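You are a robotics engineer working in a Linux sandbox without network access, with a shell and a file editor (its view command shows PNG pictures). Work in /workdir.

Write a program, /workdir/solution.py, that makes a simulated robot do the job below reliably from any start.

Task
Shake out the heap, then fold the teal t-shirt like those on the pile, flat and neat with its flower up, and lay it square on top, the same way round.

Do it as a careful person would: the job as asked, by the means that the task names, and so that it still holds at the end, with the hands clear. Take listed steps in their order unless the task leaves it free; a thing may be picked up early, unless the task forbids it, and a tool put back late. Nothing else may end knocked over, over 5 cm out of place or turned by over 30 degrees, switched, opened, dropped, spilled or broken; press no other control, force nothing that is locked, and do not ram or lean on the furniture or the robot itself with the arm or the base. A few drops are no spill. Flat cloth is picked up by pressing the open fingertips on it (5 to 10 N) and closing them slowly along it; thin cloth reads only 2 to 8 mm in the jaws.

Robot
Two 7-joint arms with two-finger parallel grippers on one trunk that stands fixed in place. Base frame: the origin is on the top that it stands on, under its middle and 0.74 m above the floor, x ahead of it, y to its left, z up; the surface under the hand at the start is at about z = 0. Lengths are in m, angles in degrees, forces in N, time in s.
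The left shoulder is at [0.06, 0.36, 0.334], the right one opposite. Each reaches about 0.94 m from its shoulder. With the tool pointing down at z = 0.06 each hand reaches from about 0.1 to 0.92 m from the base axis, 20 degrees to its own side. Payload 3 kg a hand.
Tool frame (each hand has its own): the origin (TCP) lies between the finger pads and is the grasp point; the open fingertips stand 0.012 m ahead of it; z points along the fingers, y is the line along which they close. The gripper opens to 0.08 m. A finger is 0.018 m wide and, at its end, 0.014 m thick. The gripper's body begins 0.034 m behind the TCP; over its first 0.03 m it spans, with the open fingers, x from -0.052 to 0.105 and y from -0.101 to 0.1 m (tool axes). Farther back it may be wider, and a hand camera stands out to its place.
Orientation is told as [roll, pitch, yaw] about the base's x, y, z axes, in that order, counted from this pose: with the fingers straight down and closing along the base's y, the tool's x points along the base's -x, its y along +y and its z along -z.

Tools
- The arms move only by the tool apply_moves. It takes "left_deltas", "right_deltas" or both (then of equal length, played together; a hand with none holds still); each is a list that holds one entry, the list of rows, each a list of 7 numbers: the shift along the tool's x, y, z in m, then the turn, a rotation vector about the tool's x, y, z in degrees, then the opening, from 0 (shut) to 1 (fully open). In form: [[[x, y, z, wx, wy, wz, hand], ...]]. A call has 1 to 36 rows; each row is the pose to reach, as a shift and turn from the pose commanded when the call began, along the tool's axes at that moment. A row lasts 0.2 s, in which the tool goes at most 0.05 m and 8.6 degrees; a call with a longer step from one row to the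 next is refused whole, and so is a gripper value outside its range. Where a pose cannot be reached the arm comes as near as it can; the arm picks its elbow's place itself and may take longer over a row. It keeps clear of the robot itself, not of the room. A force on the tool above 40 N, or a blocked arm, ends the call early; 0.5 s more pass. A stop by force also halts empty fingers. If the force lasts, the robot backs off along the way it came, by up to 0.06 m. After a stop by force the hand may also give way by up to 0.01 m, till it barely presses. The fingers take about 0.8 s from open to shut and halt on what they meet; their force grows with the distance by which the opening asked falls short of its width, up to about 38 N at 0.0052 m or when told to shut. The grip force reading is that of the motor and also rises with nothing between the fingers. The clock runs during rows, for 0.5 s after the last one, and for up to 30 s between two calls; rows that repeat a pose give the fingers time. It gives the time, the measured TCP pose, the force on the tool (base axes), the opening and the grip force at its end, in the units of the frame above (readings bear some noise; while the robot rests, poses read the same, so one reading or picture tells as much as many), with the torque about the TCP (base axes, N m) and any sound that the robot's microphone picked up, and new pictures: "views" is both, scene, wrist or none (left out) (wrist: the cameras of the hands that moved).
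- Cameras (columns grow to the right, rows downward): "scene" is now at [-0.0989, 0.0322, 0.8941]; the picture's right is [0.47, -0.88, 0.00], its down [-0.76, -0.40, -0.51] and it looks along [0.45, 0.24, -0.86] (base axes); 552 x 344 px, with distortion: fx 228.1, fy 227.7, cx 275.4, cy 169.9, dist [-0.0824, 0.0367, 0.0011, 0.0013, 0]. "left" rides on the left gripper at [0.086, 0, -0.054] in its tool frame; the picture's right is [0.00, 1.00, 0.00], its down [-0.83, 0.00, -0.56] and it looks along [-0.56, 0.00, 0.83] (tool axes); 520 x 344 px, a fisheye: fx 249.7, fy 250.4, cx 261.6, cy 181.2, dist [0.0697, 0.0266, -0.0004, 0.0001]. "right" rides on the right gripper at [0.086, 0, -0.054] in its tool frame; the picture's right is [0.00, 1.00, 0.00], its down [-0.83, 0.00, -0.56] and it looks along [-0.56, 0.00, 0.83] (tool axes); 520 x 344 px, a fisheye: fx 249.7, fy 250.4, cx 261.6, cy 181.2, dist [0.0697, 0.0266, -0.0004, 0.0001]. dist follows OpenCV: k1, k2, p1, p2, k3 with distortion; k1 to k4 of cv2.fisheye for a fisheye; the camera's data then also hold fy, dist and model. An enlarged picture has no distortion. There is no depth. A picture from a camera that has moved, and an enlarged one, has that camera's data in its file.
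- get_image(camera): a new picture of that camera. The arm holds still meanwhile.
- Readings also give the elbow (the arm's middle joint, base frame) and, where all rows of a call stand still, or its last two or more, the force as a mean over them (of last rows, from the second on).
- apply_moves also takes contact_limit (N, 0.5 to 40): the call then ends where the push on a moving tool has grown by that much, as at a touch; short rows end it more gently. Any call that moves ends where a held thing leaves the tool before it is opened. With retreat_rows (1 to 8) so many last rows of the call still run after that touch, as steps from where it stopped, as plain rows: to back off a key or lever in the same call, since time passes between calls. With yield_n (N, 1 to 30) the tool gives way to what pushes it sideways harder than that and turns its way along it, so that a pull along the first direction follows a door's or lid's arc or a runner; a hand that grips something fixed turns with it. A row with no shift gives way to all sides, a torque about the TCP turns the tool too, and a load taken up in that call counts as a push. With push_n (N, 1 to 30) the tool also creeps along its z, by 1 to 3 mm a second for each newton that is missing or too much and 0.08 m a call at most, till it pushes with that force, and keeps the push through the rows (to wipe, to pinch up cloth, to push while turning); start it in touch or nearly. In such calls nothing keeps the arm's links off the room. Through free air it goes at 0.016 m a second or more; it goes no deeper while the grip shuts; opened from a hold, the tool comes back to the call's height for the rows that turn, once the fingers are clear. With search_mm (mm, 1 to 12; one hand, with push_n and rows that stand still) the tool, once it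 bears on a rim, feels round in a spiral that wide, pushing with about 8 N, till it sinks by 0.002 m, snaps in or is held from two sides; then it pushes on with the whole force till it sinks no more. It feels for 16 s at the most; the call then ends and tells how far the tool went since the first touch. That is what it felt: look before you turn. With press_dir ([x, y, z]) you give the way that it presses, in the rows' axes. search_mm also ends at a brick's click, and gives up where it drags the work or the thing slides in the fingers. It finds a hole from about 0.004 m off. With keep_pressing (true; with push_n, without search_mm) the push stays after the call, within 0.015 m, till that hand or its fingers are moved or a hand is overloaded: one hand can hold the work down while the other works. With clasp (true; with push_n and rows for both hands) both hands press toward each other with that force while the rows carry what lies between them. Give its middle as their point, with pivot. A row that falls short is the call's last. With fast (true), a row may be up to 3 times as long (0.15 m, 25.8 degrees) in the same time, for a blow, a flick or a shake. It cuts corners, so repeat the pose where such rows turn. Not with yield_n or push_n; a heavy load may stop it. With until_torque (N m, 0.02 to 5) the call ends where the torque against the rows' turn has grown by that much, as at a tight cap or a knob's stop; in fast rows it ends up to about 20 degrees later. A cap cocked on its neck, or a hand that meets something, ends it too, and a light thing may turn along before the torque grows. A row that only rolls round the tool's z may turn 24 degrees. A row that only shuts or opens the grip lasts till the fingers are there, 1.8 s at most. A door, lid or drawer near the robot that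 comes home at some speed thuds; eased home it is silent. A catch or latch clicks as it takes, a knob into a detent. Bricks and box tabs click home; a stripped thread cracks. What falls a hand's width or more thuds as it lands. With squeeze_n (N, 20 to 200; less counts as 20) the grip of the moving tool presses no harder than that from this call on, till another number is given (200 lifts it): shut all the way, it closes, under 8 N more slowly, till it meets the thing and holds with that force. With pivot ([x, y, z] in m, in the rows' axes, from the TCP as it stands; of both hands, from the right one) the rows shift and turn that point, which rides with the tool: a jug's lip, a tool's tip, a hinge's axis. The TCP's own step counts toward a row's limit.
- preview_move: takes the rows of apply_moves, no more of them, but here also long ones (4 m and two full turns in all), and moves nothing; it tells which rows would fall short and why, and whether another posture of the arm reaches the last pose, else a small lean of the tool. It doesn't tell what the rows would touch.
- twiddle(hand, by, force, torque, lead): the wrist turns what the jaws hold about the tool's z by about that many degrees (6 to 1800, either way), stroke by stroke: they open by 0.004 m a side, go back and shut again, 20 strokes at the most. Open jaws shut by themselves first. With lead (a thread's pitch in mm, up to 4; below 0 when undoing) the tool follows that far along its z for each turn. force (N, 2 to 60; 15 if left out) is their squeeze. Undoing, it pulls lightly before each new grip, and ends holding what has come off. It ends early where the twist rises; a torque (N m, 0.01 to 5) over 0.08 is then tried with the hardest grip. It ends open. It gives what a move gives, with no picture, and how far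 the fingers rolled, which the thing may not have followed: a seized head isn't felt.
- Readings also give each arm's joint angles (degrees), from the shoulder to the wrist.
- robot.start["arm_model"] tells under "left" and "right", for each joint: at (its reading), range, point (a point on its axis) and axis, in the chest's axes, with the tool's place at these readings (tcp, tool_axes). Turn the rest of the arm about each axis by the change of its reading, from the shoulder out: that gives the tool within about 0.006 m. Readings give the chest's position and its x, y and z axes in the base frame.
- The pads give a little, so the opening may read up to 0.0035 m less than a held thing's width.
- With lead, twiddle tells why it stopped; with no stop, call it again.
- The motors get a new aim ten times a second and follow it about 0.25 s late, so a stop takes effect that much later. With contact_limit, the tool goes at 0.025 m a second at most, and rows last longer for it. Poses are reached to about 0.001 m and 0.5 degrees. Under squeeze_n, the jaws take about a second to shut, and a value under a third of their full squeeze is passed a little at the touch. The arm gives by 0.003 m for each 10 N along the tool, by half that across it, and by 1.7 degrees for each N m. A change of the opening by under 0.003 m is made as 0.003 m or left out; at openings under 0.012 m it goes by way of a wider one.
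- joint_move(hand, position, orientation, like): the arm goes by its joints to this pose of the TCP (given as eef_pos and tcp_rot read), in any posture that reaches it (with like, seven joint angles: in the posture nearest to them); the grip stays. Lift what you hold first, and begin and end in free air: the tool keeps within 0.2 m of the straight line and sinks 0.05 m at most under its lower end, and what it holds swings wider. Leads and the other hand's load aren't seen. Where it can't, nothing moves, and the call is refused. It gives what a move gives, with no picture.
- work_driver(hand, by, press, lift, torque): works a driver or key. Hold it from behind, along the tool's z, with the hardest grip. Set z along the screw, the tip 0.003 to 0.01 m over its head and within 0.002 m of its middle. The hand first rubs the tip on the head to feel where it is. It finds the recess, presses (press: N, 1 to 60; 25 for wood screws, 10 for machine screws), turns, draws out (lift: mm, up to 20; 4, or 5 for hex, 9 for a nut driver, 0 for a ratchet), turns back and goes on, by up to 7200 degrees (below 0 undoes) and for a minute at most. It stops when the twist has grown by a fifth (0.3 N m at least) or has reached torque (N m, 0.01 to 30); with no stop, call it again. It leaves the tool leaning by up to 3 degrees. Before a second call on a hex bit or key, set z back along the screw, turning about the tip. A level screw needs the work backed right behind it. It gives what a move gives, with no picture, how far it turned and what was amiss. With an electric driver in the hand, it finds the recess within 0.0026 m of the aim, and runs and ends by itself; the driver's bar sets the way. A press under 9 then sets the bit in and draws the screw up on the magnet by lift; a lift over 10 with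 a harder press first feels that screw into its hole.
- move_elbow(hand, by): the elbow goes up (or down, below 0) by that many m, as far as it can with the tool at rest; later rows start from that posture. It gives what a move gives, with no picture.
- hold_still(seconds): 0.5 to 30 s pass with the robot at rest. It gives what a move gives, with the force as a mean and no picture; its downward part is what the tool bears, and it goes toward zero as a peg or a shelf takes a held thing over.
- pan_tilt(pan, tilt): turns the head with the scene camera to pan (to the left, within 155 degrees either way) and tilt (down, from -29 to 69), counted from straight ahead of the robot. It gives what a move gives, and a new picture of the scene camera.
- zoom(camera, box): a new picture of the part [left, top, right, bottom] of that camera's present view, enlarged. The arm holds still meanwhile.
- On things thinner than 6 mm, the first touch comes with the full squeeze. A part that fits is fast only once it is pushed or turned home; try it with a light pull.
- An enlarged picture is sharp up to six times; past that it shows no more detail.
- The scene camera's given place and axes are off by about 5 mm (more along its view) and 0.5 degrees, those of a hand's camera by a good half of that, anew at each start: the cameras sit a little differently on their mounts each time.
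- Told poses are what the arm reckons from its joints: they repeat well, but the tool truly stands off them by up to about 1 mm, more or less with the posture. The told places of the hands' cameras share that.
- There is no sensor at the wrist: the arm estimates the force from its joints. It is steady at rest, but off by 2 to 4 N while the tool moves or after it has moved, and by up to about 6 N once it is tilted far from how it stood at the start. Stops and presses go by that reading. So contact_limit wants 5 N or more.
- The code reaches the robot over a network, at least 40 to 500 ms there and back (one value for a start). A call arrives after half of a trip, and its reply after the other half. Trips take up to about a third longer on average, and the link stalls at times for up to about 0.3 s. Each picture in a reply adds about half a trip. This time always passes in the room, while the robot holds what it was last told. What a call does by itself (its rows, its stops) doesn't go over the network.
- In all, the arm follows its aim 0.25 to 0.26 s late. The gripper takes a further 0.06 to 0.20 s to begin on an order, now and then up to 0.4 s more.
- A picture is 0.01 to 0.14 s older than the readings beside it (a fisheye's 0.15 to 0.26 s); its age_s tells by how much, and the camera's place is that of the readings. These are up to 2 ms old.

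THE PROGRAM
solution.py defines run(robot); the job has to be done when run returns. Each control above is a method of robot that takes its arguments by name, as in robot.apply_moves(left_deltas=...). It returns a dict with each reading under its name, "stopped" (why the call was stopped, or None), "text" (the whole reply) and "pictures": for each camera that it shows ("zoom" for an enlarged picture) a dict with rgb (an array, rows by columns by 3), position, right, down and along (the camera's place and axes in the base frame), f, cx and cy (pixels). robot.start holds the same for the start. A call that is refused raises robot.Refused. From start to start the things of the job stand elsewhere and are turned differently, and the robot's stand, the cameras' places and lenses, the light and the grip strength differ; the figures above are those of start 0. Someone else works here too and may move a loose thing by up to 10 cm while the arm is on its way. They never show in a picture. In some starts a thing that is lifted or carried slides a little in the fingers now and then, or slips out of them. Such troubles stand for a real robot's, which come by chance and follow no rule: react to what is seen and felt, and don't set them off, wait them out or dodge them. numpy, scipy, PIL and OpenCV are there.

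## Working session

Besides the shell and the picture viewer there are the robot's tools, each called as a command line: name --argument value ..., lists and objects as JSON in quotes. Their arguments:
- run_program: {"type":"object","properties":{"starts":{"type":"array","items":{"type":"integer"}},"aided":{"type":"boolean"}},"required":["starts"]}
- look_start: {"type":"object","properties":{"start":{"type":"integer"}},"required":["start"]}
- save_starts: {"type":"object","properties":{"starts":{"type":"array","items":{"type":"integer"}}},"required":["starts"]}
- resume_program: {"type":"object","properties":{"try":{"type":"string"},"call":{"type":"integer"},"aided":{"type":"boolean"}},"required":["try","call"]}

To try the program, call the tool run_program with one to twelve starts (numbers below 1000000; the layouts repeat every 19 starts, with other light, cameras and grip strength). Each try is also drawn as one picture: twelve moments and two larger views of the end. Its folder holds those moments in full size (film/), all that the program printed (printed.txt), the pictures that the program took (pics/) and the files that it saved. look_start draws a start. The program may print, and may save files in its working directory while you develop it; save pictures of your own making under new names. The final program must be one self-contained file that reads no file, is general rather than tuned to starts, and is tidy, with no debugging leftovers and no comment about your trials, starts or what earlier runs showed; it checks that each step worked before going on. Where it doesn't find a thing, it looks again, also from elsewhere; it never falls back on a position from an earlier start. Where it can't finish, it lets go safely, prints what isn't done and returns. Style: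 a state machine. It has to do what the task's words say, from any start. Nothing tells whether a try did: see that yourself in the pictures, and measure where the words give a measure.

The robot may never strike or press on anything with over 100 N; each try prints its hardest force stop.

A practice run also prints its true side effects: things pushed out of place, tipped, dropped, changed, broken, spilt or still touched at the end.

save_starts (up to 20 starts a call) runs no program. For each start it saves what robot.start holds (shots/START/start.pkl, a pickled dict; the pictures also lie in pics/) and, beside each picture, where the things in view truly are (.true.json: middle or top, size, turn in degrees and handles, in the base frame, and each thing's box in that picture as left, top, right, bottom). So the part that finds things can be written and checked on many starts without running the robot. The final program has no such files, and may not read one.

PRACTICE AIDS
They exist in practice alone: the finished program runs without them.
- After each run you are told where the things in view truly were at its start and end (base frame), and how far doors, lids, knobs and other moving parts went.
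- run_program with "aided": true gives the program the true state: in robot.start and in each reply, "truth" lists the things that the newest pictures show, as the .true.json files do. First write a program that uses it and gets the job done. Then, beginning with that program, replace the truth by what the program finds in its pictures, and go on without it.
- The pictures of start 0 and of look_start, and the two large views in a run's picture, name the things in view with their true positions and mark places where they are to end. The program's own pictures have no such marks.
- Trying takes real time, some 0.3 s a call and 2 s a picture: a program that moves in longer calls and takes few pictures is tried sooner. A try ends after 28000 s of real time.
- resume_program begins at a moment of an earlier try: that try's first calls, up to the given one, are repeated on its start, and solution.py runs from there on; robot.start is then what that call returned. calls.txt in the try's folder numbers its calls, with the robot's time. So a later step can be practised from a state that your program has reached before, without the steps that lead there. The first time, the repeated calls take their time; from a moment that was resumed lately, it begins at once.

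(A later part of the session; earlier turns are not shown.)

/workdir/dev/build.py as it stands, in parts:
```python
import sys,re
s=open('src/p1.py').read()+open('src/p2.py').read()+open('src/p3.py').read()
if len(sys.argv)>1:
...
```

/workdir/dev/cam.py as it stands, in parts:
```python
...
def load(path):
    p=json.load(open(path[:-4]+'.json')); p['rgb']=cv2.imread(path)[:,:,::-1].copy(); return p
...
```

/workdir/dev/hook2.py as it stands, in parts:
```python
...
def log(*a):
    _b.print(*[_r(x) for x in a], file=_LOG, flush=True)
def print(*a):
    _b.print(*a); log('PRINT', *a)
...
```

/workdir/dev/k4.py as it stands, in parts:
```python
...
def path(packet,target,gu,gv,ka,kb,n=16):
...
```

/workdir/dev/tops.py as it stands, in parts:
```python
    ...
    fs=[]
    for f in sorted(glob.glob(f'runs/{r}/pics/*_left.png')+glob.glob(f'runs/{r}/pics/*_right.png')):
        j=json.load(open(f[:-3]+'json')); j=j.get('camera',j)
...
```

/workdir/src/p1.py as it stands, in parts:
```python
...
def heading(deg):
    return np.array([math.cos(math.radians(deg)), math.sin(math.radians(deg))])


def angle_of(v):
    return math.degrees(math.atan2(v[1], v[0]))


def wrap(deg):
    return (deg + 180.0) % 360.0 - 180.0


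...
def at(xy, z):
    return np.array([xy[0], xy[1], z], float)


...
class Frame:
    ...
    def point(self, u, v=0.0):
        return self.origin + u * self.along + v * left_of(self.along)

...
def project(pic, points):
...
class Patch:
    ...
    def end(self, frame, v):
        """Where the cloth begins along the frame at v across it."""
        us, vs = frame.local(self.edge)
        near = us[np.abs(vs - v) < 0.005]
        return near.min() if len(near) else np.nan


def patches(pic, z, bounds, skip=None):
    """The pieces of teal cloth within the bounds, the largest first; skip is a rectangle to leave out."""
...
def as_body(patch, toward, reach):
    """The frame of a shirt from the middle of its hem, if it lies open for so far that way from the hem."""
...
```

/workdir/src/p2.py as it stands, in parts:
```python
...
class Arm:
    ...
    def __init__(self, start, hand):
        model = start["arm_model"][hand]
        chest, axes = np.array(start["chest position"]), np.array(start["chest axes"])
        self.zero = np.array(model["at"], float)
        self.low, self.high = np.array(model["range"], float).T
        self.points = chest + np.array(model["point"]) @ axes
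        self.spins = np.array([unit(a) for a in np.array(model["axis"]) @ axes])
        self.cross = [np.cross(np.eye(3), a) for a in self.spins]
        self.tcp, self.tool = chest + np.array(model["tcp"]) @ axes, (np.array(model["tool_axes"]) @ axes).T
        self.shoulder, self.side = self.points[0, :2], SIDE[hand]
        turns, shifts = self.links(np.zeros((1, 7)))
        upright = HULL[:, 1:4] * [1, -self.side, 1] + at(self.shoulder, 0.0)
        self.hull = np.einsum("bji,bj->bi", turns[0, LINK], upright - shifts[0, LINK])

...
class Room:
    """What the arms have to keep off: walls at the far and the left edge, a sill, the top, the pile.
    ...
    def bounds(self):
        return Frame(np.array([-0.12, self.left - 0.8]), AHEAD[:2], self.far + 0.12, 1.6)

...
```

View /workdir/pics/m.png

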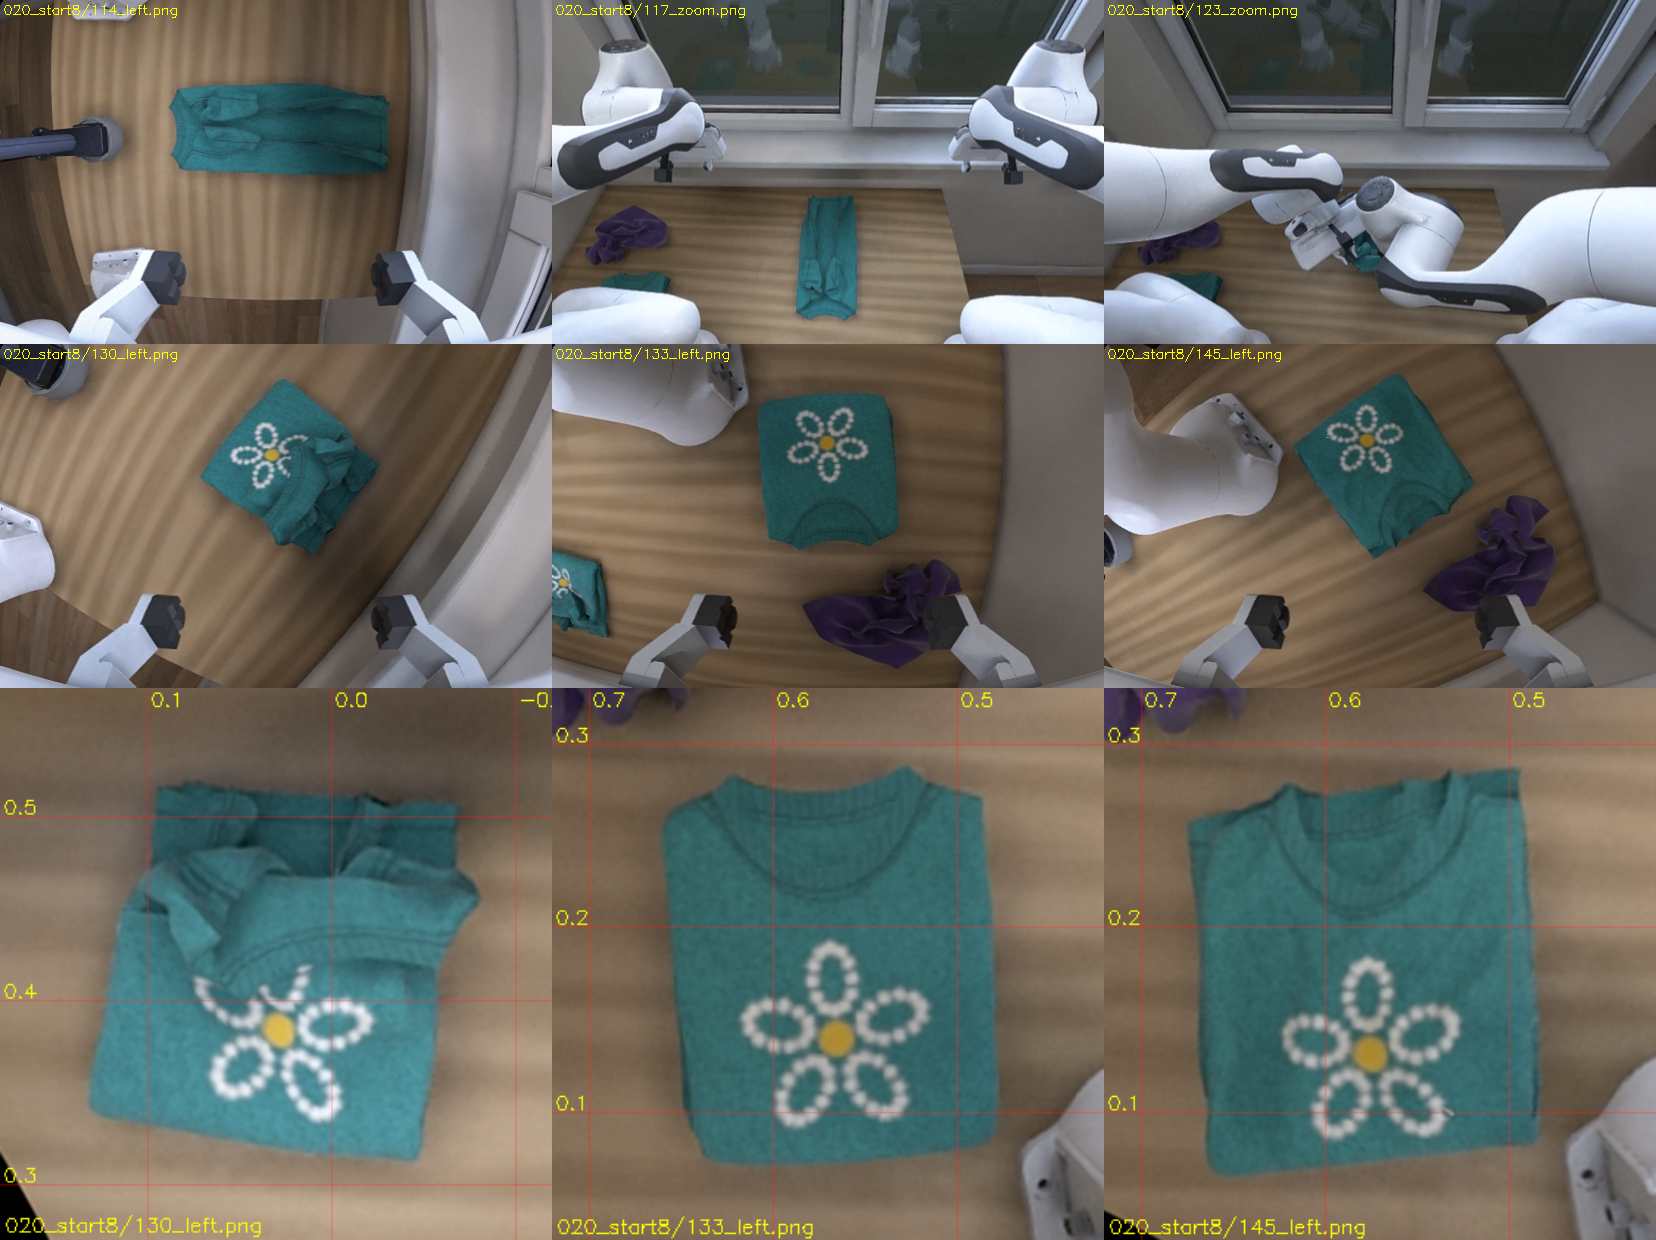

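```bash
cd /workdir; cat dev/cam.py | head -40; cat > dev/t_hem.py <<'E'
import sys,glob,json; sys.path.insert(0,'dev')
from cam import load
exec(open('src/p1.py').read()+open('src/p2.py').read())
def stitch(patch, frame):
    green = patch.pic["rgb"][..., 1].astype(np.float32)
    vs, us = np.arange(-0.1, 0.101, 0.004), np.arange(0.002, 0.04, 0.002)
    ends = np.array([patch.end(frame, v) for v in vs])
    ends = np.polyval(np.polyfit(vs, ends, 4), vs)
    points = frame.point((ends[:, None] + us)[..., None], vs[:, None, None])
    pix = project(patch.pic, np.insert(points, 2, patch.z, axis=-1)).astype(np.float32)
    prof = np.log(cv2.remap(green, pix[..., 0], pix[..., 1], cv2.INTER_LINEAR) + 4)
    parts = np.array([p.mean(0) for p in np.array_split(prof, 5)])
    dips = np.minimum(parts[:, :-4], parts[:, 4:]) - parts[:, 2:-2]
    return np.median(dips[:, :9].max(1)), us[2:-2][dips[:, :9].argmax(1)]
ims=[]
for r in sorted(glob.glob('runs/00[456]_*')+glob.glob('runs/019*')+glob.glob('runs/012*')):
    for f in sorted(glob.glob(f'{r}/pics/*_left.png')+glob.glob(f'{r}/pics/*_right.png')):
        p=load(f)
        if not(p['along'][2]<-0.75 and p['position'][2]>0.40 and int(f.split('/')[-1][:3])>40): continue
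        for k in ('position','right','down','along'): p[k]=np.array(p[k])
        found=patches(p,0.006,Room(0.75,0.84).bounds())
        if not found or found[0].area<0.05: continue
        pa=found[0]; out=[]
        im=np.ascontiguousarray(p['rgb'][...,::-1])
        for a in range(0,360,30):
            fr=as_body(pa,heading(a),0.16)
            if fr is not None and all(abs(wrap(angle_of(fr.along)-o[0]))>25 for o in out):
                s,d=stitch(pa,fr)
                out.append((round(angle_of(fr.along)),round(float(s),3),np.round(d*1000).tolist()))
                u,v=project(p,at(fr.origin,0.006)).astype(int); cv2.putText(im,'%.0f'%(s*1000),(u-10,v),0,.5,(0,255,255),1)
        print(f[5:],out)
        c=project(p,at(pa.centre,0)).astype(int); x,y=np.clip(c[0]-150,0,220),np.clip(c[1]-150,0,44)
        im=im[y:y+300,x:x+300].copy(); cv2.putText(im,f[5:].replace('_start',':').replace('pics/','')[:-4],(2,12),0,.4,(0,255,255),1); ims.append(cv2.resize(im,(240,240)))
while len(ims)%8: ims.append(ims[0]*0)
cv2.imwrite('pics/m.png',np.vstack([np.hstack(ims[i:i+8]) for i in range(0,len(ims),8)]))
E
python3 dev/t_hem.py
```

```text
import numpy as np, cv2, json
def project(pic,P):
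    P=np.asarray(P,float); d=P-np.asarray(pic['position'])
    x,y,z=d@np.asarray(pic['right']),d@np.asarray(pic['down']),d@np.asarray(pic['along'])
    k=pic.get('dist'); fx=pic['f']; fy=pic.get('fy',fx)
    if pic.get('model')=='fisheye':
        r=np.hypot(x,y)+1e-12; th=np.arctan2(r,z); t2=th*th
        s=th*(1+t2*(k[0]+t2*(k[1]+t2*(k[2]+t2*k[3]))))/r
        u,v=x*s,y*s
    else:
        z=np.maximum(z,1e-6); u,v=x/z,y/z
        if k is not None:
            r2=np.minimum(u*u+v*v,9); s=1+r2*(k[0]+r2*(k[1]+r2*k[4]))
            u,v=u*s+2*k[2]*u*v+k[3]*(r2+2*u*u),v*s+k[2]*(r2+2*v*v)+2*k[3]*u*v
    return np.stack([fx*u+pic['cx'],fy*v+pic['cy']],-1)
def rays(pic,uv):
    uv=np.asarray(uv,float).reshape(-1,1,2); fx=pic['f']; fy=pic.get('fy',fx)
    K=np.array([[fx,0,pic['cx']],[0,fy,pic['cy']],[0,0,1.]]); k=pic.get('dist')
    if pic.get('model')=='fisheye': n=cv2.fisheye.undistortPoints(uv,K,np.array(k,float))
    else: n=cv2.undistortPoints(uv,K,None if k is None else np.array(k,float))
    n=n.reshape(-1,2)
    d=n[:,:1]*np.asarray(pic['right'])+n[:,1:]*np.asarray(pic['down'])+np.asarray(pic['along'])
    return d/np.linalg.norm(d,axis=1,keepdims=True)
def ground(pic,uv,z=0):
    d=rays(pic,uv); c=np.asarray(pic['position']); return c+d*((z-c[2])/d[:,2:])
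def load(path):
    p=json.load(open(path[:-4]+'.json')); p['rgb']=cv2.imread(path)[:,:,::-1].copy(); return p
def topview(pic,x0,x1,y0,y1,res=0.001,z=0,grid=False):
    xs=np.arange(x1,x0,-res); ys=np.arange(y1,y0,-res)
    X,Y=np.meshgrid(xs,ys,indexing='ij'); uv=project(pic,np.stack([X,Y,X*0+z],-1)).astype(np.float32)
    im=cv2.remap(pic['rgb'],uv[...,0],uv[...,1],cv2.INTER_CUBIC)
    if grid:
        for x in np.arange(np.ceil(x0*10),x1*10)/10:
            r=int(round((x1-x)/res)); o=im.copy(); cv2.line(o,(0,r),(im.shape[1],r),(255,0,0),1); im=cv2.addWeighted(im,.7,o,.3,0); cv2.putText(im,'%.1f'%x,(2,r-2),0,.45,(255,255,0),1)
        for y in np.arange(np.ceil(y0*10),y1*10)/10:
            c=int(round((y1-y)/res)); o=im.copy(); cv2.line(o,(c,0),(c,im.shape[0]),(255,0,0),1); im=cv2.addWeighted(im,.7,o,.3,0); cv2.putText(im,'%.1f'%y,(c+2,12),0,.45,(255,255,0),1)
    return im
019_start1/pics/060_right.png []
019_start1/pics/075_right.png [(-174, 0.097, [10.0, 10.0, 10.0, 10.0, 10.0])]
019_start1/pics/093_right.png [(-178, 0.099, [10.0, 10.0, 10.0, 12.0, 10.0])]
019_start1/pics/108_right.png []
019_start3/pics/076_left.png [(77, 0.035, [6.0, 16.0, 20.0, 20.0, 22.0])]
019_start3/pics/090_left.png []
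019_start3/pics/103_left.png [(90, 0.007, [20.0, 20.0, 20.0, 16.0, 14.0]), (178, 0.052, [14.0, 16.0, 14.0, 14.0, 14.0])]
019_start3/pics/119_left.png [(175, 0.041, [14.0, 16.0, 14.0, 14.0, 16.0])]
019_start3/pics/136_left.png [(-93, 0.051, [12.0, 12.0, 14.0, 14.0, 12.0])]
019_start8/pics/058_right.png [(166, 0.077, [14.0, 16.0, 16.0, 16.0, 16.0])]
019_start8/pics/062_left.png [(166, 0.107, [14.0, 16.0, 16.0, 16.0, 16.0])]
019_start8/pics/080_right.png [(-179, 0.069, [12.0, 14.0, 14.0, 16.0, 16.0])]
019_start8/pics/092_left.png [(-14, -0.007, [10.0, 12.0, 22.0, 18.0, 12.0])]
019_start8/pics/105_left.png []
```

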